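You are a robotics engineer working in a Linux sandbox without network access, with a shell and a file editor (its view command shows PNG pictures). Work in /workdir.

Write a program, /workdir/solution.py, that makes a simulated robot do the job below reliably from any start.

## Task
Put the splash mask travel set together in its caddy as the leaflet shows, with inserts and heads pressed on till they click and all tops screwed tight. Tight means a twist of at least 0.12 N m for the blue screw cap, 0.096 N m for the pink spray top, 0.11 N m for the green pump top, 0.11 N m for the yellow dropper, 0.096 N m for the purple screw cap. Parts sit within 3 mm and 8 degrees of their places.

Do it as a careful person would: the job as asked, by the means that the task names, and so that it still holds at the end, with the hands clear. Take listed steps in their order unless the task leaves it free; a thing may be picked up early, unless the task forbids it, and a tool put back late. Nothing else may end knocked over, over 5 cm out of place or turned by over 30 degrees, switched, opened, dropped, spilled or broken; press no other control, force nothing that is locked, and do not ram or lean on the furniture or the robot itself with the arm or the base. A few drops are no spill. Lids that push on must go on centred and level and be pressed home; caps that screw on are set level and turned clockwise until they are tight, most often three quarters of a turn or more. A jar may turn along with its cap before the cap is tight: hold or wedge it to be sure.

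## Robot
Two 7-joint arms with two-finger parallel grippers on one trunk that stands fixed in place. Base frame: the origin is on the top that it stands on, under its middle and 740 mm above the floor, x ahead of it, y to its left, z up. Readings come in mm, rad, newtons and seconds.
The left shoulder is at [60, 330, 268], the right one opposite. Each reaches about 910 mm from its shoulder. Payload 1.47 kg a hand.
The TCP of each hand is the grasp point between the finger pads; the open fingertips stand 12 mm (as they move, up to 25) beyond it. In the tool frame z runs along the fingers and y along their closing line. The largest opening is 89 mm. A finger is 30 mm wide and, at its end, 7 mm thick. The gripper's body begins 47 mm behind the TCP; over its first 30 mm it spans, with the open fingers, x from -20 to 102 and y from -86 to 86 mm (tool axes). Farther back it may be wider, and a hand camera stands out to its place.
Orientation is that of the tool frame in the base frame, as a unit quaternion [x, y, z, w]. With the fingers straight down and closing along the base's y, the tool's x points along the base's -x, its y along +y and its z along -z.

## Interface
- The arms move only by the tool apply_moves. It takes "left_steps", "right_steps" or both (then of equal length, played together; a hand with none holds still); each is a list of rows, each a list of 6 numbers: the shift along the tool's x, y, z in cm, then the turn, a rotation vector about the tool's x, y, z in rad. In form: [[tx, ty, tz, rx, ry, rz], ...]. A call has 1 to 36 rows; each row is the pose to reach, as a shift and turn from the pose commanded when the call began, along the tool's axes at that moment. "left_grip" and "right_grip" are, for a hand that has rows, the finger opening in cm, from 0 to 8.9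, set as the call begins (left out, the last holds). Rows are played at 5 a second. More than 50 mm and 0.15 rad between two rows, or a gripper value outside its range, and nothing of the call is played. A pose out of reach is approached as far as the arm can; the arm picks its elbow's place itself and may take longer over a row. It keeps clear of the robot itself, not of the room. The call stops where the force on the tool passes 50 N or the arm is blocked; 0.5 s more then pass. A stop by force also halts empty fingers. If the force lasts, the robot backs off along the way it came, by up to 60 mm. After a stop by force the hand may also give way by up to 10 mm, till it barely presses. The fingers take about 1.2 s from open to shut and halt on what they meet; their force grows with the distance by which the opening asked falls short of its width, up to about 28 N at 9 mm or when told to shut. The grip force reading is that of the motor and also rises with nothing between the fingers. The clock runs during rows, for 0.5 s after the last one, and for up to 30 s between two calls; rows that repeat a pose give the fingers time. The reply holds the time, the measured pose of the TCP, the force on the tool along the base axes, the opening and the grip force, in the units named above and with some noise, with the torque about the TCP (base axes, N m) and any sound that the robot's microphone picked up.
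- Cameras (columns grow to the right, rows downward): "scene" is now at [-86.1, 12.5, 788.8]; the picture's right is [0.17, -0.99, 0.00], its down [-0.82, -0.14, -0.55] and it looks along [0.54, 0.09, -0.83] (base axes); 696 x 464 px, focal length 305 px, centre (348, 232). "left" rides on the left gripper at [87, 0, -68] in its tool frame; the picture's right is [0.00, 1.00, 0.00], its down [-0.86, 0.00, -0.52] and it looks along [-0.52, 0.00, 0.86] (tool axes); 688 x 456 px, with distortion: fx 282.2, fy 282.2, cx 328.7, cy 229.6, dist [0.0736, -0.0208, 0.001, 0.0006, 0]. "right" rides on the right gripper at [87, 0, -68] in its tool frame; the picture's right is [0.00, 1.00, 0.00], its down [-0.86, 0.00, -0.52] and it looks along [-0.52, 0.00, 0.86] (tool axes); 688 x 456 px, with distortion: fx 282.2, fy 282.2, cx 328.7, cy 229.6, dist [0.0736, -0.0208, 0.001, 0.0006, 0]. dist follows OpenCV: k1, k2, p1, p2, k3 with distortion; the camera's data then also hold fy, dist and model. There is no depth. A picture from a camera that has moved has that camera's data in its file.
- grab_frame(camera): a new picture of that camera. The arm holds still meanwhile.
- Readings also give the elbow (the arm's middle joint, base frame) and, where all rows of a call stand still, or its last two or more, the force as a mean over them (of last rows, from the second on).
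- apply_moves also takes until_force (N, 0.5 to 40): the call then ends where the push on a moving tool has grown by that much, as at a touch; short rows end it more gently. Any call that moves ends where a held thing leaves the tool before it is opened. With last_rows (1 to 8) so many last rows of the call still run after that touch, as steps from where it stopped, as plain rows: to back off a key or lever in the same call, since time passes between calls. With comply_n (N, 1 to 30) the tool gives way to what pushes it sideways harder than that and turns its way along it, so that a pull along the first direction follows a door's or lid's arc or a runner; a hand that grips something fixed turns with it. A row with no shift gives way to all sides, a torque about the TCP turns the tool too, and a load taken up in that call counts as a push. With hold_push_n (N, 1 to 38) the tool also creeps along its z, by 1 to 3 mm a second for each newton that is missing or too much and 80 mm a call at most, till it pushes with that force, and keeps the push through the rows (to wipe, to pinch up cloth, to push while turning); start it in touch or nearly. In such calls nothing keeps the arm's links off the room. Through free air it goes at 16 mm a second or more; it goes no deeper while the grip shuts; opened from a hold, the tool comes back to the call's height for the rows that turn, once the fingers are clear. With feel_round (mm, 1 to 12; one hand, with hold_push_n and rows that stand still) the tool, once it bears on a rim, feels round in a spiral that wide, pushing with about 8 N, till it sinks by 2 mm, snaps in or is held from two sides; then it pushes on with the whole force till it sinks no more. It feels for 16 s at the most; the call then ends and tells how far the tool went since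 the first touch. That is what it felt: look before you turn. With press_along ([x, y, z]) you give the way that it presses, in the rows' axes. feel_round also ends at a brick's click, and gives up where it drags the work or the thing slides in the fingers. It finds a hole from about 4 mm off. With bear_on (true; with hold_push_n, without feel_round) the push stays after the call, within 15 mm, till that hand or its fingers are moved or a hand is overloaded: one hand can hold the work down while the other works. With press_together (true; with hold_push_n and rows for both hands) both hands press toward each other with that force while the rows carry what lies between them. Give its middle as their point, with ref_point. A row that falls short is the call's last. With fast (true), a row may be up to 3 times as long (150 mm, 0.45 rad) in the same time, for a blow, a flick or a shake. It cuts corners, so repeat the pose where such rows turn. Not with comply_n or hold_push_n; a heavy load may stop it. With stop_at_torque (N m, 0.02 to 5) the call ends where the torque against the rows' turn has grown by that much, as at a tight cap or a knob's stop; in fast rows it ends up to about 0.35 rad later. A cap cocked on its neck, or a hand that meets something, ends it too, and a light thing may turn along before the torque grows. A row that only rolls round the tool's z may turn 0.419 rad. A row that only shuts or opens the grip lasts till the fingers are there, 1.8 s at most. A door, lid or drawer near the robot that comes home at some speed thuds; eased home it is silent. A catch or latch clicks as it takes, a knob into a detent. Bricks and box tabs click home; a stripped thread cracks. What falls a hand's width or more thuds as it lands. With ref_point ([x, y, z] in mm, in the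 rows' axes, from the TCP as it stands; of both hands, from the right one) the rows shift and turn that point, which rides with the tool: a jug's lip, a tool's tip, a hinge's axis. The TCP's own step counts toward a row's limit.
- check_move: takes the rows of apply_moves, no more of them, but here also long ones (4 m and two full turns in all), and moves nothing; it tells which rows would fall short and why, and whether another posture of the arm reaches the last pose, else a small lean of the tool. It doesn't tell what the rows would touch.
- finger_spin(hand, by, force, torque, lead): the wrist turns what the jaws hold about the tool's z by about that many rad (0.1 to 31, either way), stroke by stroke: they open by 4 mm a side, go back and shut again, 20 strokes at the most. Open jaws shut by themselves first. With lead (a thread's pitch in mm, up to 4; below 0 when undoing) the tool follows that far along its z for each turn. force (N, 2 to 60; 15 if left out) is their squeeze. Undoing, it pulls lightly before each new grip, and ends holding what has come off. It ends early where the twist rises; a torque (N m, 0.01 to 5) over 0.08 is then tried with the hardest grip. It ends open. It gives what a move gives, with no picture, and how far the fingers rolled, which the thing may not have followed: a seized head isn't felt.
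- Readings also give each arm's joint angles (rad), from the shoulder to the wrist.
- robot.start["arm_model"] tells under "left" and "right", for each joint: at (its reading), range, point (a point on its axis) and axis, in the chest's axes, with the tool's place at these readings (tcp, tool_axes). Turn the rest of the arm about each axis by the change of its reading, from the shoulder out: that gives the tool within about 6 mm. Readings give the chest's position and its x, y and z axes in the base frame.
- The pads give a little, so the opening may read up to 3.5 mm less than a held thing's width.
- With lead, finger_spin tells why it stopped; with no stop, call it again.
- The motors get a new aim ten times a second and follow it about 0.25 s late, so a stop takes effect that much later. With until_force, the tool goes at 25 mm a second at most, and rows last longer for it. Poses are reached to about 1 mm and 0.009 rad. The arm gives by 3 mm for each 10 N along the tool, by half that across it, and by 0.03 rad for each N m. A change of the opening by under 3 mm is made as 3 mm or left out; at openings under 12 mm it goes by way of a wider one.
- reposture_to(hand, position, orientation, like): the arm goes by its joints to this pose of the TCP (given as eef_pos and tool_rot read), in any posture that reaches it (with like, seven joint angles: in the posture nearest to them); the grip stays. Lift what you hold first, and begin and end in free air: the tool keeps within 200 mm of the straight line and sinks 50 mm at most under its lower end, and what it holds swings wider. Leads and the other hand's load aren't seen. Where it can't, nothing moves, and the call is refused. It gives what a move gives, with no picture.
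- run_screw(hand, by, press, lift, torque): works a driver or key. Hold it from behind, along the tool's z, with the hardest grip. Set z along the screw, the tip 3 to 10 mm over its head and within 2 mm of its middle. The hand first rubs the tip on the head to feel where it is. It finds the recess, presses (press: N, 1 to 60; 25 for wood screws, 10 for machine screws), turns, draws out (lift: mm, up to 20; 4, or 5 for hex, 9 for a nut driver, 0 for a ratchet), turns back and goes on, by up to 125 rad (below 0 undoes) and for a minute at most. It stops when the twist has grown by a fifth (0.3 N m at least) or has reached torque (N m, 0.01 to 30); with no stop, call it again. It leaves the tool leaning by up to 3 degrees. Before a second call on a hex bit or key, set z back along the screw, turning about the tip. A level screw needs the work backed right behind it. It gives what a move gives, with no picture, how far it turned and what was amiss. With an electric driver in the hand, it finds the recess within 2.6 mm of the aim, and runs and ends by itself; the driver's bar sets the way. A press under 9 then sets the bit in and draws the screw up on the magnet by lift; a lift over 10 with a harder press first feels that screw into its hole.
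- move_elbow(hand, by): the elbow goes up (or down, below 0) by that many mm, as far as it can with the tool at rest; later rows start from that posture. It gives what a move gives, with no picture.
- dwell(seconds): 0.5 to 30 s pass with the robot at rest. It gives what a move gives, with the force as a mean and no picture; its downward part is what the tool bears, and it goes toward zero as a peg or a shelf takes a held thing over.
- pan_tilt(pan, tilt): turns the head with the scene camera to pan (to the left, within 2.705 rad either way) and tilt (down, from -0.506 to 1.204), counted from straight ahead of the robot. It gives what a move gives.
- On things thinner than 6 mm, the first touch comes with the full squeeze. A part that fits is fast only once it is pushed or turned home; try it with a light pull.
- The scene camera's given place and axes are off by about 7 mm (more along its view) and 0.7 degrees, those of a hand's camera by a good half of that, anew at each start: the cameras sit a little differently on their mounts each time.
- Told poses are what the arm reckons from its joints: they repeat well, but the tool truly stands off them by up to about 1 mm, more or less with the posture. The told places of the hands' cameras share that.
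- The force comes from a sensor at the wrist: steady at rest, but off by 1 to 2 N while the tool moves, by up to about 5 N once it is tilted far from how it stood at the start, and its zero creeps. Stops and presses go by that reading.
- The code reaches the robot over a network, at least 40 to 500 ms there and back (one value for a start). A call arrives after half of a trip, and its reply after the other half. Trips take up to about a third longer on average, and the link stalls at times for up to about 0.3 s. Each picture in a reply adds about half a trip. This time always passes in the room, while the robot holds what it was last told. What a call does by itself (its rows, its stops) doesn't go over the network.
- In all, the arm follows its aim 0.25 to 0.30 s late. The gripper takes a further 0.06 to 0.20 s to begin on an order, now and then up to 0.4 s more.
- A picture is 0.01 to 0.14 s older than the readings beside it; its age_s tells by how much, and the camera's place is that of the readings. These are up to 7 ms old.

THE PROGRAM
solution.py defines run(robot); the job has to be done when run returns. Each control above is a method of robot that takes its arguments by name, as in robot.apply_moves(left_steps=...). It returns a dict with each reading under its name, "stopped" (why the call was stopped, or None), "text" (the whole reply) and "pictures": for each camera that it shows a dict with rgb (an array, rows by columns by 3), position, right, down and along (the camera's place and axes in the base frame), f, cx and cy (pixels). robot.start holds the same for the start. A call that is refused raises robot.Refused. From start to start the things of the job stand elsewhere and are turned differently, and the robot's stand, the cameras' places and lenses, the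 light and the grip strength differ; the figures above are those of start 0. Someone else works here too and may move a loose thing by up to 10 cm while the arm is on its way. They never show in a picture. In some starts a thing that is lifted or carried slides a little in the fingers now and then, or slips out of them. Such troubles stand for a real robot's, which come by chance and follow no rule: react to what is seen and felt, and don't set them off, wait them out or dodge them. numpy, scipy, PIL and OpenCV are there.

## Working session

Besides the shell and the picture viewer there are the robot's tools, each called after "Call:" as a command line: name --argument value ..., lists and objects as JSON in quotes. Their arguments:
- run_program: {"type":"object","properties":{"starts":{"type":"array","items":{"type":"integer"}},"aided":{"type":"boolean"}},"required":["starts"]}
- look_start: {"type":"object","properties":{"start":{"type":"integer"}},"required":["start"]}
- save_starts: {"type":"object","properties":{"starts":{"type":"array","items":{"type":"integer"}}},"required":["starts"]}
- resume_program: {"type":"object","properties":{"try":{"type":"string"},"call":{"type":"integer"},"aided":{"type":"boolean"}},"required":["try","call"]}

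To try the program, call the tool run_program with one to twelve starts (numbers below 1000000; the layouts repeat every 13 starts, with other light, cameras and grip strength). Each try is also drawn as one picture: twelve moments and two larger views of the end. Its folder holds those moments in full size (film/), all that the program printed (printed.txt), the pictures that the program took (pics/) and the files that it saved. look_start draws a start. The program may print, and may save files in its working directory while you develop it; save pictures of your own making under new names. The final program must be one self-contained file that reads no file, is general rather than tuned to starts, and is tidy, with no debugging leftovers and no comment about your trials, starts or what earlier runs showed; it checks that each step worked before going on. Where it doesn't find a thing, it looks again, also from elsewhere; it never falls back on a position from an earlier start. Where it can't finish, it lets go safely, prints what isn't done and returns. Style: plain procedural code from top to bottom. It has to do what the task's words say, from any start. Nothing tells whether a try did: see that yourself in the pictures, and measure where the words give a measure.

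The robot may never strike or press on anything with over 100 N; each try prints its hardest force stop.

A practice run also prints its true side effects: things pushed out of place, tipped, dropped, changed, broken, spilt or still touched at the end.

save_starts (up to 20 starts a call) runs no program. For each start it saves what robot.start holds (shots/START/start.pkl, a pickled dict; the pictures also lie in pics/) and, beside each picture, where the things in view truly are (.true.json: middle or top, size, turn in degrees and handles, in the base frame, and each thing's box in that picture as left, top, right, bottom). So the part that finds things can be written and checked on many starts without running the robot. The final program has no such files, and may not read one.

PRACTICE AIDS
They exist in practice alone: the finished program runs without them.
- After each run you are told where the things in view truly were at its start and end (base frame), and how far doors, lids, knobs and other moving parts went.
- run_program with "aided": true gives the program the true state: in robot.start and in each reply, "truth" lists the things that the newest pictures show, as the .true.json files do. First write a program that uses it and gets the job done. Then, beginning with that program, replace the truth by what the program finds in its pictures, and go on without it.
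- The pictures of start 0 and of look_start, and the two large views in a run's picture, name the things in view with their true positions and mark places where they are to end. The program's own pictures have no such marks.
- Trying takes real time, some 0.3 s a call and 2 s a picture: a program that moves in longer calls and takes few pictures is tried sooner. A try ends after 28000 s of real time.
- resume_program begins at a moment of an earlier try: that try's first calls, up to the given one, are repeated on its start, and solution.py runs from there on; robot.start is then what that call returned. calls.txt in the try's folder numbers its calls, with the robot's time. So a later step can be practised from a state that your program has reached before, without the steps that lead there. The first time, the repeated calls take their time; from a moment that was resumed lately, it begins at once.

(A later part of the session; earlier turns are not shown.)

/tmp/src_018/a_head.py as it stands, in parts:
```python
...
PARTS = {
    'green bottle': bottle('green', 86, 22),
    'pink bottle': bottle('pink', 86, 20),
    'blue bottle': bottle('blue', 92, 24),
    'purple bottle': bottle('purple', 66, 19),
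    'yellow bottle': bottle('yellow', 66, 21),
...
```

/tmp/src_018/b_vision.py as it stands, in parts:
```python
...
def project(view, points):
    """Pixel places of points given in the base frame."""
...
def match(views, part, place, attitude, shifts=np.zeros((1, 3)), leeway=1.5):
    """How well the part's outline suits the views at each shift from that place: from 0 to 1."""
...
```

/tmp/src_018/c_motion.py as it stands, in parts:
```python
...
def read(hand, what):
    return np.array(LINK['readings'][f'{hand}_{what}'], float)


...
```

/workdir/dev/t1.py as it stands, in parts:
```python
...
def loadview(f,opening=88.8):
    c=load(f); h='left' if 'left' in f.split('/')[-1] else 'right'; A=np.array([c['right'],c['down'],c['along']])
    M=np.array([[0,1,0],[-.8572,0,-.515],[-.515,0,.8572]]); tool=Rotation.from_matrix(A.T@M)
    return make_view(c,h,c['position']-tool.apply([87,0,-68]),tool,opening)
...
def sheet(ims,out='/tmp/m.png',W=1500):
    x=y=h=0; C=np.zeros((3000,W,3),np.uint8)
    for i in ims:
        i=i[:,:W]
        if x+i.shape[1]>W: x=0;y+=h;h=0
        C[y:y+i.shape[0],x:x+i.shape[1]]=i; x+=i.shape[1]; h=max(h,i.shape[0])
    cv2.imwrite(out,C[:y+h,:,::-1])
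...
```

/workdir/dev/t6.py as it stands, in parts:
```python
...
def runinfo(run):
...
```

```bash
cd /workdir && awk '/^455 /{f=1} /===== white/{f=0} f' runs/018_start32/log.txt | grep -v "off aim\|> advance\|^EV MOVED\|^[0-9]* PIC" | sed -E 's/array//g; s/ +/ /g' | awk '{n=$1+0} /> cand/{g=1} g' | cut -c1-180 | head -75; grep -n "j1 -" runs/018_start32/log.txt | cut -c1-170 | head
```

```text
 > candidates [[562.5, 161.5, 30.0], [574.5, 89.5, 110.0], [574.5, 230.5, 118.0], [270.0, 55.0, 118.0]] cpu3.3
486 754.2 repo l [527.5, 143.1, 170.8] yaw-333.3 F [-1.0, -0.6, -0.6] Tz 0.0 op 88.4 j1 0.75 ex 147 
 J left [0.752, 0.183, -0.391, 2.004, 0.086, 0.969, -2.358]
488 757.0 repo l [581.1, 125.1, 171.1] yaw-243.6 F [-0.7, -0.2, -0.6] Tz -0.01 op 88.8 j1 0.81 ex 185 
 J left [0.815, 0.393, -0.508, 1.751, 0.215, 1.054, -0.876]
490 759.7 repo l [599.0, 179.4, 171.0] yaw-153.5 F [-1.0, -0.5, -1.0] Tz 0.0 op 88.4 j1 0.78 ex 192 
 J left [0.775, 0.408, -0.585, 1.749, 0.255, 1.063, 0.565]
492 762.7 repo l [544.7, 197.0, 170.3] yaw-63.3 F [-1.0, -0.6, -0.7] Tz -0.01 op 88.4 j1 0.81 ex 150 
 J left [0.81, 0.199, -0.572, 2.005, 0.134, 0.974, 2.206]
 > fit_any_way (np.float64(0.61), ([562.13, 161.67, 21.75]), 'tilt 179', 'axis', ([-0.01, 0.01, -1. ]), 'true', ([563.0, 162.0, 22.0], 17.0, 180)) cpu4.5
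 > look_again (True, (([562.21, 161.5 , 35.25]), 179)) cpu8.4
 > choose_grip ((([ 0. , -0. , 8.5]), ([-150., 0., 0.]), np.float64(31.9)), 'lean 1', 'room 44.7') cpu0.1
494 770.5 repo l [475.6, 155.6, 170.5] yaw-176.7 F [-0.7, -0.6, -0.5] Tz -0.01 op 88.4 j1 0.77 ex 110 
 J left [0.766, 0.005, -0.37, 2.21, 0.0, 0.927, 0.456]
 > choose_grip ((([ 0. , -0. , 8.5]), ([-150., 0., 0.]), np.float64(31.9)), 'lean 1', 'room 44.7') cpu0.2
496 772.9 repo l [562.6, 159.2, 171.4] yaw-176.6 F [-1.0, -0.2, -0.6] Tz -0.02 op 88.8 j1 0.77 ex 169 
 J left [0.768, 0.288, -0.482, 1.878, 0.145, 1.016, 0.288]
497 774.4 appl l [562.5, 159.2, 171.2] yaw-176.6 F [-1.1, -0.2, -0.6] Tz -0.02 op 46.0 j1 0.77 ex 169 {'left_grip': np.float64(4.593148554363531)} 
498 779.3 appl l [561.7, 160.9, 68.5] yaw-176.6 F [-0.6, -0.3, -0.7] Tz -0.01 op 46.0 j1 0.72 ex 203 {'until_force': 8} 
 > match 0.47 [562.21 161.5 35.25] [ 51.81 -172.24 -1.26]
 > locate (np.True_, ([562.14, 161.88, 21.65]), ([ 50.99, -171.52, -2.32]), 'true', ([563.0, 162.0, 22.0], 17.0, 180)) cpu0.1
500 780.5 appl l [562.4, 160.9, 63.1] yaw-177.0 F [-0.8, -0.4, -0.4] Tz -0.01 op 46.0 j1 0.71 ex 209 
501 781.7 appl l [563.1, 160.9, 51.5] yaw-177.0 F [-0.8, -0.2, -0.5] Tz -0.01 op 46.0 j1 0.70 ex 214 {'until_force': 8} 
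502 783.2 appl l [563.2, 160.9, 51.7] yaw-177.0 F [-0.8, -0.1, -0.2] Tz -0.01 op 30.8 j1 0.70 ex 213 {'left_grip': 0.0} 
 held blue screw cap [ 0.61 -0.44 29.71] tilt 180 yaw 18.0
 > close_on (([ 0. , -0. , 8.07]), ([-150., 0., 0.]), np.float64(31.9)) cpu0.1
503 785.4 appl l [565.8, 158.7, 181.0] yaw-177.0 F [-1.0, -0.3, -0.4] Tz -0.01 op 30.8 j1 0.72 ex 175 
 > pick ('blue screw cap', True) cpu0.5
504 786.7 appl l [566.1, 159.0, 269.5] yaw-177.0 F [-1.1, -0.4, -0.8] Tz -0.01 op 30.8 j1 0.71 ex 163 
505 788.4 appl l [429.8, 19.8, 270.0] yaw-177.0 F [-0.9, -0.2, -0.7] Tz -0.01 op 30.8 j1 0.94 ex 109 
506 791.2 repo l [429.9, 19.7, 269.8] yaw-301.0 F [-1.3, -1.2, -0.1] Tz 0.16 op 30.8 j1 1.00 ex 121 
 J left [1.004, 0.059, -0.82, 2.463, 1.749, 1.499, 0.639]
EV SLID 506 791.2 blue screw cap (([ 0.61, -0.44, 29.71]), 180) -> [ 0.95 0.13 29.7 ] tilt 91 at [430. -10. 269.] op 30.8
 > choose_take (([ 0., 0., 11.]), ([120., 180., 0.]), 32) cpu0.5
507 795.3 repo r [389.9, -128.6, 270.7] yaw-180.0 F [0.3, -0.1, -0.4] Tz 0.08 op 88.8 j1 0.91 ex 78 
 J right [0.906, -0.19, -1.035, 2.611, 1.374, 1.508, -0.92]
509 796.5 appl r [429.5, -128.4, 269.9] yaw-179.9 F [0.3, 0.0, 0.0] Tz 0.08 op 88.8 j1 0.94 ex 121 
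 > match 0.87 [431.38 0.12 269.88] [ 80.7 -46.48 46.64]
 > locate (np.True_, ([431.58, -13.34, 269.41]), ([ 82.5 , -44.04, 49.61]), 'true', ([430.0, -11.0, 269.0], 176.0, 91)) cpu0.0
510 798.2 appl r [429.6, -128.5, 270.9] yaw-179.9 F [0.5, -0.2, -0.4] Tz 0.11 op 46.0 j1 0.94 ex 120 {'right_grip': 4.6} 
511 801.7 appl r [434.7, -59.4, 269.9] yaw-179.9 F [0.5, -0.2, -0.1] Tz 0.09 op 46.0 j1 1.02 ex 121 {'until_force': 8} 
 > match 0.61 [430.7 3.13 269.33] [ 82.5 -44.04 49.61]
 > locate (np.True_, ([430.42, -8.23, 269.59]), ([ 83.67, -45.05, 49.14]), 'true', ([431.0, -10.0, 269.0], 176.0, 91)) cpu0.1
513 802.9 appl r [432.9, -49.9, 268.7] yaw-176.4 F [0.4, 0.0, 0.0] Tz 0.11 op 46.0 j1 1.00 ex 136 
514 804.3 appl r [431.3, -30.3, 268.8] yaw-176.4 F [0.5, -0.1, -0.2] Tz 0.11 op 46.0 j1 1.03 ex 134 {'until_force': 8} 
515 805.8 appl r [431.3, -30.5, 268.7] yaw-176.4 F [0.5, -0.2, 0.1] Tz 0.18 op 31.2 j1 1.03 ex 134 {'right_grip': 0.0} 
 held blue screw cap [ 0.97 0.05 20.48] tilt 91 yaw 176.0
 > close_on (([ 0. , -0. , 11.14]), ([120., 180., 0.]), 32) cpu0.1
516 807.1 appl l [430.6, 19.9, 269.8] yaw-315.0 F [-1.1, -1.4, 0.5] Tz 0.15 op 47.2 j1 1.00 ex 122 {'left_grip': np.float64(4.68)} 
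517 808.4 appl l [429.9, 119.5, 269.5] yaw-296.5 F [-1.1, -1.6, 0.5] Tz 0.15 op 47.2 j1 0.82 ex 122 
518 811.5 repo l [399.9, 400.4, 280.0] yaw-180.1 F [-0.8, -0.5, -0.7] Tz -0.01 op 47.2 j1 0.84 ex -20 
 J left [0.843, -0.707, -0.801, 2.29, -0.489, 1.408, 0.26]
519 814.8 repo r [429.7, -0.3, 270.2] yaw-179.9 F [0.3, -0.4, 0.2] Tz 0.0 op 31.2 j1 1.12 ex 108 
 J right [1.124, 0.066, -0.41, 1.847, 0.033, 1.232, 0.702]
 > hand_over ('right', np.True_) cpu0.7
520 816.1 appl r [412.8, -35.2, 182.6] yaw-179.9 F [0.3, -0.4, 0.2] Tz 0.0 op 31.2 j1 1.10 ex 103 
521 820.6 repo r [412.3, -35.0, 181.7] yaw-351.3 F [0.1, -0.1, 0.2] Tz 0.0 op 31.2 j1 0.96 ex 103 
 J right [0.963, 0.019, -0.269, 2.159, 0.012, 0.963, -2.606]
522 821.5 appl r [412.7, -34.9, 160.4] yaw-351.3 F [0.5, 0.0, 0.0] Tz 0.0 op 31.2 j1 0.96 ex 109 
523 823.4 appl r [412.8, -34.4, 133.3] yaw-351.3 F [-0.1, -0.9, 3.9] Tz 0.0 op 31.2 j1 0.95 ex 116 {'until_force': 8} 
 > lower True cpu0.0
524 827.9 appl r [412.4, -34.2, 131.9] yaw-139.8 F [-1.3, -1.1, 6.5] Tz 0.03 op 31.2 j1 1.15 ex 114 {'stop_at_torque': 0.08} 
525 831.1 appl r [412.9, -34.0, 130.6] yaw-288.8 F [-1.8, -0.6, 7.0] Tz 0.03 op 31.2 j1 1.35 ex 109 {'stop_at_torque': 0.08} 
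526 832.0 appl r [412.3, -34.9, 131.0] yaw-289.0 F [-0.2, -0.2, 1.1] Tz 0.0 op 31.2 j1 1.35 ex 109 
527 833.1 appl r [412.2, -34.8, 130.9] yaw-289.0 F [0.0, -0.2, 0.2] Tz 0.01 op 40.4 j1 1.35 ex 109 {'right_grip': 4.0} 
528 836.6 appl r [412.5, -35.1, 130.6] yaw-351.5 F [0.3, -0.1, 0.1] Tz 0.0 op 40.4 j1 0.96 ex 117 
529 837.5 appl r [412.3, -34.9, 130.6] yaw-351.2 F [0.2, -0.1, 0.0] Tz 0.0 op 40.4 j1 0.96 ex 117 
530 838.9 appl r [412.3, -35.0, 130.7] yaw-351.2 F [0.1, 0.0, 0.1] Tz 0.0 op 31.6 j1 0.96 ex 117 {'right_grip': 0.0} 
 held blue screw cap [ 0.38 0.01 20.7 ] tilt 0 yaw 147.0
531 843.4 appl r [412.1, -35.0, 129.3] yaw-139.8 F [-1.5, -0.1, 0.3] Tz 0.03 op 31.6 j1 1.16 ex 113 {'stop_at_torque': 0.08} 
532 845.0 appl r [412.1, -34.9, 128.9] yaw-185.8 F [-1.8, -0.5, 0.3] Tz 0.03 op 31.6 j1 1.18 ex 113 {'stop_at_torque': 0.08} 
533 847.1 appl r [412.0, -34.6, 128.8] yaw-220.2 F [-0.9, 0.3, 0.5] Tz -0.11 op 31.6 j1 1.28 ex 111 {'stop_at_torque': 0.08} ['torque grew by the amount asked; the commanded pose i
534 848.2 appl r [412.0, -34.6, 128.7] yaw-222.6 F [0.1, -0.4, 0.0] Tz 0.0 op 31.6 j1 1.28 ex 111 
535 849.2 appl r [411.8, -34.5, 128.7] yaw-225.4 F [-0.3, -0.2, 0.5] Tz 0.15 op 31.6 j1 1.28 ex 111 
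536 850.3 appl r [411.7, -34.5, 128.6] yaw-228.0 F [0.1, -0.2, 0.1] Tz 0.19 op 31.6 j1 1.29 ex 110 
4:3 5.9 appl r [665.3, -330.2, 216.8] yaw0.0 F [0.0, 0.1, 0.0] Tz 0.0 op 88.8 j1 -0.70 ex 251 {'right_grip': 8.9} 
5:4 6.7 appl r [665.6, -329.8, 240.7] yaw0.0 F [-0.3, -0.2, 0.1] Tz 0.01 op 88.8 j1 -0.69 ex 250  
```

```bash
cd /workdir && ls runs/018_start32/pics | tail -70 | tr '\n' ' '; cat dev/t1.py | head -40; cat dev/t6.py | head -40; cat dev/mont.py
```

```text
406_left.json 406_left.png 409_left.json 409_left.png 413_left.json 413_left.png 422_right.json 422_right.png 427_right.json 427_right.png 511_left.json 511_left.png 513_left.json 513_left.png 515_left.json 515_left.png 518_right.json 518_right.png 520_right.json 520_right.png 522_right.json 522_right.png 525_left.json 525_left.png 527_left.json 527_left.png 529_left.json 529_left.png 532_right.json 532_right.png 534_right.json 534_right.png 536_right.json 536_right.png 540_left.json 540_left.png 542_left.json 542_left.png 544_left.json 544_left.png 546_left.json 546_left.png 548_left.json 548_left.png 552_left.json 552_left.png 562_right.json 562_right.png 566_right.json 566_right.png 598_left.json 598_left.png 602_left.json 602_left.png 618_left.json 618_left.png 622_left.json 622_left.png 637_left.json 637_left.png 641_left.json 641_left.png 655_left.json 655_left.png 658_left.json 658_left.png 662_left.json 662_left.png 675_left.json 675_left.png import sys,glob,pickle,time
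exec(open('/workdir/src/a_head.py').read()); exec(open('/workdir/src/b_vision.py').read())
from cam import load
DEV={}
np.set_printoptions(precision=2,suppress=True,linewidth=170)
def loadview(f,opening=88.8):
    c=load(f); h='left' if 'left' in f.split('/')[-1] else 'right'; A=np.array([c['right'],c['down'],c['along']])
    M=np.array([[0,1,0],[-.8572,0,-.515],[-.515,0,.8572]]); tool=Rotation.from_matrix(A.T@M)
    return make_view(c,h,c['position']-tool.apply([87,0,-68]),tool,opening)
def files(run,h): return sorted(glob.glob(f'/workdir/runs/{run}/pics/*_{h}.png'))
def draw(v,part,place,att,sc=3,pad=25):
    P,N=silhouette(v,part,place,att); uv=project(v,P); lo=np.maximum(uv.min(0)-pad,0).astype(int); hi=(uv.max(0)+pad).astype(int)
    im=v['rgb'].copy(); im[masked(v)]*=[1,.6,.6]
    im=cv2.resize(im[lo[1]:hi[1],lo[0]:hi[0]].astype(np.uint8),None,fx=sc,fy=sc,interpolation=cv2.INTER_CUBIC)
    for p in (uv-lo+.5)*sc-.5: cv2.circle(im,tuple(np.round(p).astype(int).tolist()),1,(255,0,0),-1)
    return im
def sheet(ims,out='/tmp/m.png',W=1500):
    x=y=h=0; C=np.zeros((3000,W,3),np.uint8)
    for i in ims:
        i=i[:,:W]
        if x+i.shape[1]>W: x=0;y+=h;h=0
        C[y:y+i.shape[0],x:x+i.shape[1]]=i; x+=i.shape[1]; h=max(h,i.shape[0])
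    cv2.imwrite(out,C[:y+h,:,::-1])
TRUE={'green bottle':(503,-220),'pink bottle':(383,-280),'blue bottle':(503,-150),'purple bottle':(383,-210),'yellow bottle':(383,-140),'purple ball insert':(405,326),'yellow wiper':(405,274),'blue reducer':(405,222),
'green pump top':(341,274),'pink spray top':(341,222),'purple screw cap':(508,270),'yellow dropper':(341,326),'blue screw cap':(508,210),'white pump head':(508,390),'pink hood':(508,330),'spatula':(407,382),'funnel':(341,382)}
if __name__=='__main__':
    cal={}
    for s in (1,2,3,4,5,7):
        dy=-100 if s in (1,7) else 0
        for h in MOUNT: MOUNT[h]=np.zeros(8); WHITE[h]=np.ones(3)
        V={h:[loadview(f) for f in files(f'010_start{s}',h)[1:6]] for h in MOUNT}
        t=time.time(); c,sc=find_caddy([V['left'][0],V['right'][0]]); print(s,c,sc,time.time()-t)
        for h in MOUNT:
            t=time.time(); cc,q=fit_caddy(V[h],c,True); measure_white(V[h],cc); print('  ',cc-[443,40+dy,0],q,MOUNT[h],WHITE[h],time.time()-t)
            cal[s,h]=(cc,MOUNT[h],WHITE[h])
    pickle.dump(cal,open('/workdir/dev/cal.pkl','wb'))
from t1 import *
import re
def runinfo(run):
    L=open(f'/workdir/runs/{run}/log.txt').read().split('\n'); F=sorted(glob.glob(f'/workdir/runs/{run}/pics/*.png')); F=[f for f in F if '000_' not in f]
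    pics=[];cur=None;op={'l':88.8,'r':88.8};cal={};k=0
    for l in L:
        if l.startswith('====='): cur=l[6:]
        m=re.match(r'\d+ [\d.]+ \w+ (\w) .* op ([\d.]+)',l)
        if m: op[m[1]]=float(m[2])
        m=re.match(r"(\d+) PIC .*'(left|right)'",l)
        if m: pics.append(dict(n=int(m[1]),h=m[2],op=op[m[2][0]],name=cur,f=F[k])); k+=1
    for h in MOUNT:
        MOUNT[h]=np.zeros(8); V=[loadview(p['f']) for p in pics if p['name'] is None and p['h']==h]
        c0=[443,-60 if int(run.split('start')[1])%13 in (1,7,9) else 40,0]
        V=[v for v in V if steep(v,np.r_[c0[:2],40])]
        cal[h],_=fit_caddy(V,np.array(c0,float),True); measure_white(V,cal[h])
    return pics,cal
if __name__=='__main__':
  for run in sys.argv[1:]:
    pics,cal=runinfo(run); print(run,cal); ims=[]
    for p in pics:
        if p['name'] and abs(p['op']-PARTS[p['name']]['width'])<2:
            v=loadview(p['f'],p['op']); part=PARTS[p['name']]; h=p['h']
            c,q=fit_caddy([v],cal[h],False)
            tcp_over=part['grip']+fingertip(part['width']); place=v['tcp']+v['tool'].apply([0,0,tcp_over])
            att=v['tool']*turn([0,180,0])*turn([0,0,180])
            a,t=refine([v],part,place,att,[3,3,0,0,0,5 if part['turns'] else 0],v['tool'])
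            a2,t2=refine([v],part,place,att,[3,3,5,0,0,0],v['tool'])
            ims.append(draw(v,part,a,t,sc=2,pad=8))
            B=part['colour']+' bottle'; s=''
            if B in PARTS and part['how']!='stand':
                b0=on_caddy(cal[h],complex(*part['spot']),16.); b,ba=refine([v],PARTS[B],b0,turn([0,0,0]),[2,2,0,0,0,3]); s=(b-b0)[:2]
            print('%-18s'%p['name'],'caddy',c-cal[h],'%.2f'%q,'inhand',v['tool'].inv().apply(a-place)[:2],'free z',v['tool'].inv().apply(a2-place),'bottle',s)
    sheet(ims)
import sys
from PIL import Image
out=sys.argv[1]; cols=int(sys.argv[2]); sc=float(sys.argv[3]); fs=sys.argv[4:]
ims=[Image.open(f).convert('RGB') for f in fs]
ims=[i.resize((int(i.width*sc),int(i.height*sc)),Image.LANCZOS) for i in ims]
w=max(i.width for i in ims); h=max(i.height for i in ims)
W=Image.new('RGB',(w*cols,h*((len(ims)+cols-1)//cols)))
for j,i in enumerate(ims): W.paste(i,((j%cols)*w,(j//cols)*h))
W.save(out)
```

```bash
cd /workdir/dev && cat > t16.py <<'E'
from t6 import *
pics,cal=runinfo('018_start32'); part=PARTS['blue screw cap']; ims=[]
for lo,hi,pl in ((353,360,[562,155,8]),(486,493,[563,162,8])):
    for p in pics:
        if lo<=p['n']<=hi:
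            v=loadview(p['f'],p['op']); uv=project(v,np.array(pl)+[0,0,14.]).astype(int)
            ims.append(cv2.resize(v['rgb'][uv[1]-45:uv[1]+45,uv[0]-45:uv[0]+45].astype(np.uint8),None,fx=3.5,fy=3.5,interpolation=cv2.INTER_CUBIC))
sheet(ims,W=1270)
E
python3 t16.py
```

```text
(no output)
```

View /tmp/m.png

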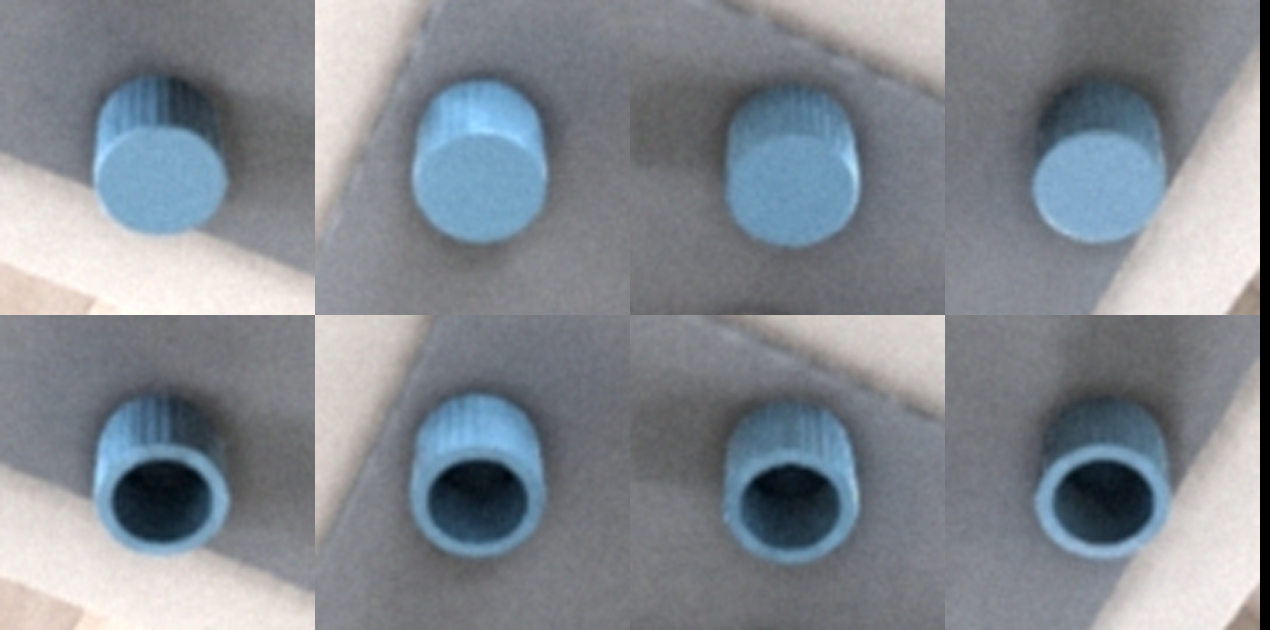

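```bash
cd /workdir && f(){ awk -v a=$2 -v b=$3 '/^[0-9]+ /{n=$1+0} n>=a&&n<=b' runs/018_start$1/log.txt | grep -v "^[0-9]* PIC\|  J " | sed -E "s/array//g; s/ +/ /g; s/j1 [^ ]+ ex [^ ]+//; s/\[\"the commanded pose now lies on the row's line, as far along as the tool got\"\]/STOP/" | cut -c1-170; echo; }; f 28 207 226; f 30 300 312; f 34 168 182
```

```text
207 286.8 appl l [412.5, 87.2, 218.3] yaw-239.7 F [0.4, -0.1, 0.0] Tz 0.01 op 29.7  
208 290.9 repo l [413.1, 87.8, 217.6] yaw-65.7 F [0.4, -0.1, 0.1] Tz 0.01 op 29.7  
209 291.8 appl l [413.2, 87.7, 186.7] yaw-65.7 F [0.3, 0.0, 0.2] Tz 0.02 op 29.7  
 off aim [ 0.96 -0.27 -0.07]
210 295.3 appl l [412.8, 87.1, 126.9] yaw-65.8 F [0.3, 0.1, 0.7] Tz 0.01 op 29.7  {'until_force': 8} STOP
211 296.4 appl l [413.4, 86.5, 126.8] yaw-65.8 F [-0.2, 0.0, 1.2] Tz 0.0 op 29.7  {'until_force': 8} STOP
 off aim [ 1.16 -1.47 0. ]
 > advance 9.0 cpu0.0
212 297.2 appl l [412.6, 87.9, 128.7] yaw-65.7 F [0.3, -0.3, 0.0] Tz 0.01 op 29.7  
213 298.0 appl l [413.1, 88.6, 128.7] yaw-65.7 F [0.4, -0.2, 0.1] Tz 0.01 op 29.7  
214 299.3 appl l [413.1, 88.4, 126.7] yaw-65.8 F [0.6, -0.3, 1.0] Tz 0.0 op 29.7  {'until_force': 8} STOP
215 300.4 appl l [413.2, 88.3, 126.7] yaw-65.8 F [0.1, -0.2, 1.0] Tz 0.01 op 29.7  {'until_force': 8} STOP
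 > advance 8.9 cpu0.0
216 301.2 appl l [412.6, 88.3, 128.6] yaw-65.8 F [0.4, -0.3, 0.0] Tz 0.0 op 29.7  
217 302.0 appl l [411.9, 88.6, 128.6] yaw-65.8 F [0.4, -0.1, 0.1] Tz 0.01 op 29.7  
218 303.1 appl l [412.2, 88.0, 126.7] yaw-65.7 F [0.3, -0.2, 0.8] Tz 0.01 op 29.7  {'until_force': 8} STOP
 off aim [ 1.07 -0.42 0. ]
219 304.2 appl l [412.2, 87.7, 126.7] yaw-65.7 F [0.3, -0.3, 0.4] Tz 0.01 op 29.7  {'until_force': 8} STOP
 off aim [ 1.07 -0.72 0. ]
 > advance 8.9 cpu0.0
220 305.0 appl l [410.9, 87.9, 128.9] yaw-65.8 F [0.4, -0.1, 0.0] Tz 0.0 op 29.7  
221 305.8 appl l [412.2, 87.0, 128.8] yaw-65.8 F [0.3, 0.0, 0.1] Tz 0.0 op 29.7  
222 307.1 appl l [413.2, 86.2, 126.7] yaw-65.7 F [-0.1, 0.0, 1.1] Tz 0.01 op 29.7  {'until_force': 8} STOP
 off aim [ 1.72 -0.85 0. ]
223 308.2 appl l [412.7, 86.5, 126.7] yaw-65.8 F [0.4, -0.2, 1.4] Tz 0.0 op 29.7  {'until_force': 8} STOP
 off aim [ 1.22 -0.55 0. ]
 > advance 8.9 cpu0.0
224 309.0 appl l [412.1, 86.9, 128.8] yaw-65.8 F [0.2, -0.2, -0.1] Tz 0.0 op 29.7  
225 309.8 appl l [413.4, 87.0, 128.7] yaw-65.7 F [0.2, 0.2, -0.1] Tz 0.0 op 29.7  
226 311.1 appl l [414.4, 86.2, 126.9] yaw-65.7 F [0.1, 0.0, 0.8] Tz 0.0 op 29.7  {'until_force': 8} STOP
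 off aim [ 1.51 -0.76 0. ]

300 459.9 appl l [340.5, 324.3, 217.0] yaw-240.2 F [-0.8, 0.9, -0.8] Tz 0.01 op 28.8  
 > pick ('yellow dropper', True) cpu0.2
301 462.7 appl l [473.5, -37.0, 216.8] yaw-240.1 F [-0.8, 1.1, -0.9] Tz 0.01 op 28.8  
302 466.8 repo l [473.0, -36.3, 217.2] yaw-72.6 F [-0.5, 0.8, -0.7] Tz 0.01 op 28.8  
303 468.0 appl l [472.8, -36.7, 169.8] yaw-72.6 F [-0.7, 1.0, -0.4] Tz 0.02 op 28.8  
304 471.0 appl l [473.3, -36.1, 123.3] yaw-72.6 F [-0.5, 1.4, -0.1] Tz 0.02 op 28.8  {'until_force': 8} STOP
305 472.5 appl l [473.5, -36.3, 113.9] yaw-72.6 F [-0.4, 1.9, -1.0] Tz 0.01 op 28.8  {'until_force': 8} STOP
EV MOVED 305 472.5 yellow travel bottle [474.0, -36.0, 49.0] -> [474. -36. 55.] yaw 90.0 tilt 1 L [473.5, -36.3, 113.9] R [400.0, -400.1, 280.0]
EV MOVED 305 472.5 yellow dropper wiper [474.0, -36.0, 82.0] -> [474. -37. 88.] yaw 90.0 tilt 1 L [473.5, -36.3, 113.9] R [400.0, -400.1, 280.0]
 > advance 9.1 cpu0.0
306 473.4 appl l [473.1, -36.0, 117.5] yaw-72.6 F [0.2, 1.7, -1.0] Tz 0.02 op 28.8  
 off aim [-0. 0.37 1.1 ]
307 474.2 appl l [473.1, -35.4, 117.4] yaw-72.6 F [-0.1, 1.0, -1.1] Tz 0.02 op 28.8  
 off aim [-0.08 -0.22 1. ]
308 475.4 appl l [473.7, -35.8, 107.6] yaw-72.6 F [-1.0, 1.6, 3.5] Tz 0.01 op 28.8  {'until_force': 8} 
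EV MOVED 308 475.4 yellow travel bottle [473.0, -36.0, 59.0] -> [474. -36. 49.] yaw 90.0 tilt 1 L [473.7, -35.8, 107.6] R [400.0, -400.0, 280.0]
EV MOVED 308 475.4 yellow dropper wiper [474.0, -36.0, 92.0] -> [474. -36. 82.] yaw 90.0 tilt 1 L [473.7, -35.8, 107.6] R [400.0, -400.0, 280.0]
 off aim [ 0.52 -0.62 2.77]
 > advance 2.8 cpu0.0
 > lower True cpu0.0
309 478.6 appl l [473.9, -35.8, 106.4] yaw-221.7 F [-0.1, 1.4, 5.9] Tz 0.04 op 28.8  {'stop_at_torque': 0.08} 
 off aim [ 0.72 -0.62 4.18]
310 482.1 appl l [473.7, -36.0, 105.4] yaw-10.6 F [-0.6, 2.5, 4.6] Tz 0.04 op 28.8  {'stop_at_torque': 0.08} 
 off aim [ 0.52 -0.82 4.3 ]
311 482.9 appl l [473.3, -34.8, 105.8] yaw-10.7 F [0.0, 0.4, -1.1] Tz 0.03 op 28.8  
312 484.5 appl l [473.3, -34.8, 105.9] yaw-10.7 F [-0.3, 1.0, -0.6] Tz 0.01 op 36.8  {'left_grip': 3.6799999999999997} 

168 255.9 appl l [474.5, -35.9, 176.6] yaw-179.9 F [-0.5, -0.1, 0.4] Tz 0.0 op 20.4  
169 256.8 appl l [473.2, -35.7, 176.4] yaw-180.0 F [-0.7, -0.2, 0.3] Tz -0.01 op 20.4  
170 257.8 appl l [474.1, -35.4, 123.3] yaw-180.0 F [-0.4, -0.3, 0.0] Tz 0.0 op 20.4  
171 259.3 appl l [474.2, -36.0, 109.3] yaw-180.0 F [-1.0, 0.5, 3.3] Tz 0.0 op 20.4  {'until_force': 8} 
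 off aim [ 0.38 -0.2 1.71]
 > advance 1.7 cpu0.0
 > lower True cpu0.0
172 260.9 appl l [475.7, -36.3, 108.1] yaw-179.9 F [-4.0, 3.5, 15.1] Tz 0.01 op 20.0  {'hold_push_n': 15} 
 off aim [ 1.88 -0.5 0. ]
173 262.6 appl l [476.3, -36.1, 104.9] yaw-179.8 F [-5.5, 6.8, 21.2] Tz 0.0 op 20.0  {'hold_push_n': 22} 
EV SLID 173 262.6 yellow dropper wiper (([ 0.25, -0.15, 25.8 ]), 5) -> [-0.43 -0.1 21.9 ] tilt 1 at [476. -36. 83.] op 20.0
 off aim [ 2.48 -0.3 0. ]
174 264.3 appl l [476.6, -36.0, 104.5] yaw-179.8 F [-8.9, 9.5, 29.3] Tz 0.0 op 20.0  {'hold_push_n': 29} 
 off aim [ 2.78 -0.2 0. ]
175 265.9 appl l [476.9, -36.1, 104.3] yaw-179.7 F [-12.1, 11.8, 36.4] Tz 0.03 op 20.0  {'hold_push_n': 36} 
 off aim [ 3.08 -0.3 0. ]
176 267.0 appl l [473.2, -35.2, 156.0] yaw-180.0 F [-1.3, -0.4, -0.2] Tz 0.01 op 20.0  
 off aim [ -0.62 0.6 -20.59]
 > fit_part ('yellow wiper', False) cpu0.0
177 270.1 appl l [405.1, 272.6, 156.8] yaw-180.0 F [-0.4, 0.1, 0.1] Tz 0.01 op 20.0  
 off aim [ 0.61 -0.17 -19.79]
178 270.9 appl l [405.0, 272.6, 156.7] yaw-180.0 F [-0.3, 0.1, 0.1] Tz 0.0 op 20.0  
 off aim [ 0.51 -0.17 -19.89]
179 274.6 appl l [405.7, 272.6, 91.6] yaw-180.0 F [-0.4, -0.1, 0.7] Tz 0.0 op 20.0  {'until_force': 8} STOP
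 off aim [ 1.21 -0.17 0. ]
180 275.7 appl l [405.6, 272.8, 91.1] yaw-180.0 F [-0.6, -0.1, 0.1] Tz 0.0 op 20.0  {'until_force': 8} STOP
 off aim [1.11 0.03 0. ]
 > advance 58.1 cpu0.0
181 276.8 appl l [404.8, 272.7, 91.2] yaw-180.0 F [-0.4, -0.1, 0.1] Tz 0.0 op 28.1  {'left_grip': np.float64(2.8)} 
EV SLID 181 276.8 yellow dropper wiper (([-0.43, -0.1 , 21.9 ]), 1) -> [ 0.25 -1.25 27.2 ] tilt 0 at [405. 274. 64.] op 28.1
182 277.8 appl l [404.7, 272.8, 167.2] yaw-179.9 F [-0.7, 0.3, 0.2] Tz -0.01 op 28.1  
 > put_down cpu0.0
```

```bash
cd /workdir && cat > dev/t17.py <<'E'
import re,glob,sys,numpy as np
np.set_printoptions(precision=1,suppress=True,linewidth=200)
R={}
for d in sorted(glob.glob(f'/workdir/runs/{sys.argv[1]}_start*')):
    L=open(d+'/log.txt').read().split('\n'); cur=None
    for i,l in enumerate(L):
        if l.startswith('====='): cur=l[6:]
        m=re.match(r"\d+ [\d.]+ appl (\w) (\[.*?\]) .* F +(\[.*?\]) .*hold_push_n': (\d+)",l)
        if m:
            p,F=np.array(eval(m[2])),np.array(eval(m[3])); o=[x for x in L[i+1:i+3] if 'off aim' in x]; o=np.array([float(x) for x in re.findall(r'-?\d+\.\d*',o[0])]) if o else np.zeros(3)
            r=p[:2]-[60,330 if m[1]=='l' else -330]; r/=np.linalg.norm(r); t=np.array([-r[1],r[0]])
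            R.setdefault(cur,{}).setdefault(d[-2:],[]).append('%s:z%.1f F%.0f,%.0f,%.0f o%.1f,%.1f%s'%(m[4],p[2],F[:2]@r,F[:2]@t,F[2],o[:2]@r,o[:2]@t,'*' if 'snap' in l else ''))
for k,v in R.items():
    print(k)
    for s,x in v.items(): print('  ',s,' | '.join(x))
E
python3 dev/t17.py 018; f(){ awk -v a=$2 -v b=$3 '/^[0-9]+ /{n=$1+0} n>=a&&n<=b' runs/018_start$1/log.txt | grep -v "^[0-9]* PIC\|  J " | sed -E "s/array//g; s/ +/ /g; s/j1 [^ ]+ ex [^ ]+//; s/\[\"the commanded pose now lies on the row's line, as far along as the tool got\"\]/STOP/" | cut -c1-170; echo; }; f 28 199 206; f 28 227 242
```

```text
purple ball insert
   28 15:z107.7 F-4,-1,15 o1.2,-0.5*
   29 15:z107.2 F-5,0,14 o0.0,0.0*
   30 15:z108.0 F-6,0,14 o1.1,0.5*
   31 15:z108.9 F-6,-0,15 o1.0,-0.5*
   32 15:z107.8 F-4,-1,13 o1.4,0.2*
   33 15:z107.7 F-4,-0,14 o2.3,0.2*
   34 15:z108.6 F-8,-0,16 o1.2,0.1 | 22:z107.7 F-10,1,22 o1.1,0.4*
   35 15:z108.8 F-5,-0,15 o1.1,0.2 | 22:z108.0 F-9,-1,22 o1.3,0.4*
yellow wiper
   28 15:z107.5 F-5,1,15 o1.9,0.5*
   29 15:z108.3 F-6,2,16 o1.7,0.4 | 22:z105.5 F-10,2,22 o1.5,1.2*
   30 15:z108.3 F-5,1,14 o2.6,1.1 | 22:z105.2 F-10,2,22 o2.2,1.5*
   31 15:z109.6 F-5,-0,15 o2.4,0.1 | 22:z106.6 F-9,-0,22 o2.4,0.6*
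   32 15:z108.1 F-6,-1,16 o2.0,0.5*
   33 15:z108.3 F-3,-1,14 o2.8,0.1 | 22:z105.3 F-8,-0,22 o2.8,0.5*
   34 15:z108.1 F-5,-0,15 o1.7,0.9 | 22:z104.9 F-9,1,21 o2.1,1.4 | 29:z104.5 F-13,1,29 o2.2,1.7 | 36:z104.3 F-17,1,36 o2.5,1.8 | 15:z108.3 F-5,0,15 o2.0,1.0 | 22:z104.6 F-10,-0,23 o1.9,1.9*
   35 15:z108.5 F-4,-0,15 o1.7,0.5 | 22:z105.2 F-10,0,22 o1.5,0.8*
blue reducer
   28 15:z133.8 F-3,0,14 o2.9,0.1*
   29 15:z133.9 F-2,1,15 o2.7,-0.1 | 22:z131.7 F-8,1,23 o2.8,0.7*
   30 15:z134.1 F-5,1,14 o2.4,0.6 | 22:z131.5 F-9,1,22 o2.6,0.8*
   31 15:z134.5 F-2,-1,14 o2.4,0.3 | 22:z132.4 F-6,-0,21 o3.2,0.6*
   32 15:z134.0 F-3,0,15 o2.2,0.7*
   33 15:z133.7 F-3,0,14 o2.8,0.0*
   34 15:z132.8 F-5,0,15 o2.0,0.4*
   35 15:z133.7 F-3,0,15 o2.3,0.4 | 22:z131.4 F-7,0,21 o2.0,0.6*
white pump head
   28 15:z146.4 F-3,-1,15 o2.5,0.1*
   29 15:z147.9 F-4,0,16 o2.0,-0.1*
   30 15:z146.3 F-4,1,16 o2.8,0.4*
   31 15:z146.6 F-4,0,16 o2.7,-0.6*
   32 15:z147.0 F-4,0,15 o3.0,0.5*
   33 15:z146.5 F-2,0,15 o3.0,0.4*
   34 15:z145.7 F-2,-0,14 o2.5,0.6*
   35 15:z146.5 F-2,-0,14 o2.6,-0.1*
pink hood
   28 15:z141.1 F-4,2,14 o1.6,1.0*
   29 15:z141.5 F-4,2,15 o1.5,0.6*
   30 15:z142.1 F-6,1,14 o2.0,0.5*
   31 15:z141.6 F-4,-1,15 o2.2,-0.1*
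   32 15:z141.6 F-5,-1,14 o1.8,0.1*
   33 15:z140.9 F-3,-0,14 o2.0,-0.3*
   34 15:z141.1 F-4,-0,15 o1.7,0.7*
   35 15:z141.4 F-4,-0,15 o1.9,0.5*
199 275.9 repo l [341.4, 272.3, 167.2] yaw-239.8 F [0.5, -0.1, 0.2] Tz 0.01 op 66.4  
200 277.1 appl l [341.4, 272.4, 167.1] yaw-239.8 F [0.3, 0.0, 0.2] Tz 0.01 op 44.0  {'left_grip': 4.4} 
201 279.3 appl l [341.7, 272.5, 132.0] yaw-239.8 F [0.4, -0.1, 0.5] Tz 0.01 op 44.0  {'until_force': 8} 
 > advance 0.2 cpu0.0
 > match 0.88 [341.16 272.53 64. ] [0. 0. 0.]
 > locate (np.True_, ([341.18, 272.59, 57.5 ]), ([0., 0., 0.]), 'true', ([341.0, 274.0, 58.0], 90.0, 0)) cpu0.1
203 280.2 appl l [341.9, 272.4, 127.1] yaw-239.8 F [0.3, -0.3, 0.3] Tz 0.01 op 44.0  
204 282.2 appl l [341.3, 272.1, 91.6] yaw-239.8 F [0.4, 0.2, 0.1] Tz 0.0 op 44.0  {'until_force': 8} 
 > advance -0.2 cpu0.0
205 283.6 appl l [341.3, 272.1, 91.6] yaw-239.8 F [0.5, -0.1, 0.2] Tz 0.0 op 30.0  {'left_grip': 0.0} 
 held green pump top [-2.24 0.14 33.6 ] tilt 1 yaw 90.0
 > close_on (([-0. , 0. , 2.83]), ([120., 180., 0.]), 30) cpu0.1
206 285.0 appl l [341.1, 272.4, 217.5] yaw-239.8 F [0.1, -0.1, 0.4] Tz 0.01 op 30.0  
 > pick ('green pump top', True) cpu0.2

227 312.2 appl l [413.6, 86.1, 126.8] yaw-65.8 F [-0.3, -0.2, 1.2] Tz 0.01 op 29.7  {'until_force': 8} STOP
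 > advance 9.0 cpu0.0
228 313.0 appl l [413.5, 86.6, 128.4] yaw-65.7 F [0.3, -0.2, -0.1] Tz 0.0 op 29.7  
 off aim [ 0.61 -0.36 -0.9 ]
229 313.8 appl l [413.4, 87.6, 128.6] yaw-65.7 F [0.3, 0.0, 0.0] Tz 0.0 op 29.7  
230 315.1 appl l [414.5, 87.4, 126.7] yaw-65.8 F [0.1, -0.3, 1.2] Tz 0.0 op 29.7  {'until_force': 8} STOP
 off aim [ 1.09 -0.87 0. ]
231 316.2 appl l [414.5, 87.7, 126.6] yaw-65.7 F [-0.3, 0.2, 1.9] Tz 0.0 op 29.7  {'until_force': 8} STOP
 off aim [ 1.09 -0.57 0. ]
 > advance 8.8 cpu0.0
232 317.0 appl l [413.4, 87.7, 128.7] yaw-65.8 F [0.4, -0.1, 0.0] Tz 0.01 op 29.7  
233 317.8 appl l [412.3, 89.7, 128.8] yaw-65.7 F [0.3, -0.1, 0.1] Tz 0.01 op 29.7  
234 319.1 appl l [412.8, 89.3, 125.9] yaw-65.8 F [-0.5, 0.4, 1.5] Tz 0.01 op 29.7  {'until_force': 8} STOP
 off aim [ 0.81 -1.06 0. ]
235 320.2 appl l [412.9, 89.5, 125.8] yaw-65.8 F [-0.4, 0.1, 1.3] Tz 0.0 op 29.7  {'until_force': 8} STOP
 off aim [ 0.91 -0.86 0. ]
 > advance 8.0 cpu0.0
236 321.0 appl l [412.5, 90.1, 127.9] yaw-65.7 F [0.4, -0.1, 0.0] Tz 0.01 op 29.7  
237 321.9 appl l [410.7, 89.6, 127.9] yaw-65.7 F [0.1, -0.1, 0.0] Tz 0.0 op 29.7  
238 323.2 appl l [411.2, 89.1, 125.0] yaw-65.8 F [0.1, 0.0, 0.9] Tz 0.01 op 29.7  {'until_force': 8} STOP
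239 324.4 appl l [411.2, 89.1, 124.9] yaw-65.7 F [0.3, 0.4, 1.4] Tz 0.01 op 29.7  {'until_force': 8} STOP
 > advance 7.1 cpu0.0
 > lower True cpu0.1
240 327.6 appl l [410.9, 89.3, 122.5] yaw-214.4 F [0.1, -0.1, 0.0] Tz 0.01 op 29.7  {'stop_at_torque': 0.08} 
241 330.8 appl l [410.8, 89.2, 121.2] yaw-3.4 F [0.2, 0.1, 0.0] Tz 0.0 op 29.7  {'stop_at_torque': 0.08} 
242 331.6 appl l [410.7, 89.2, 121.2] yaw-3.4 F [0.3, -0.1, -0.1] Tz 0.01 op 29.7  
```

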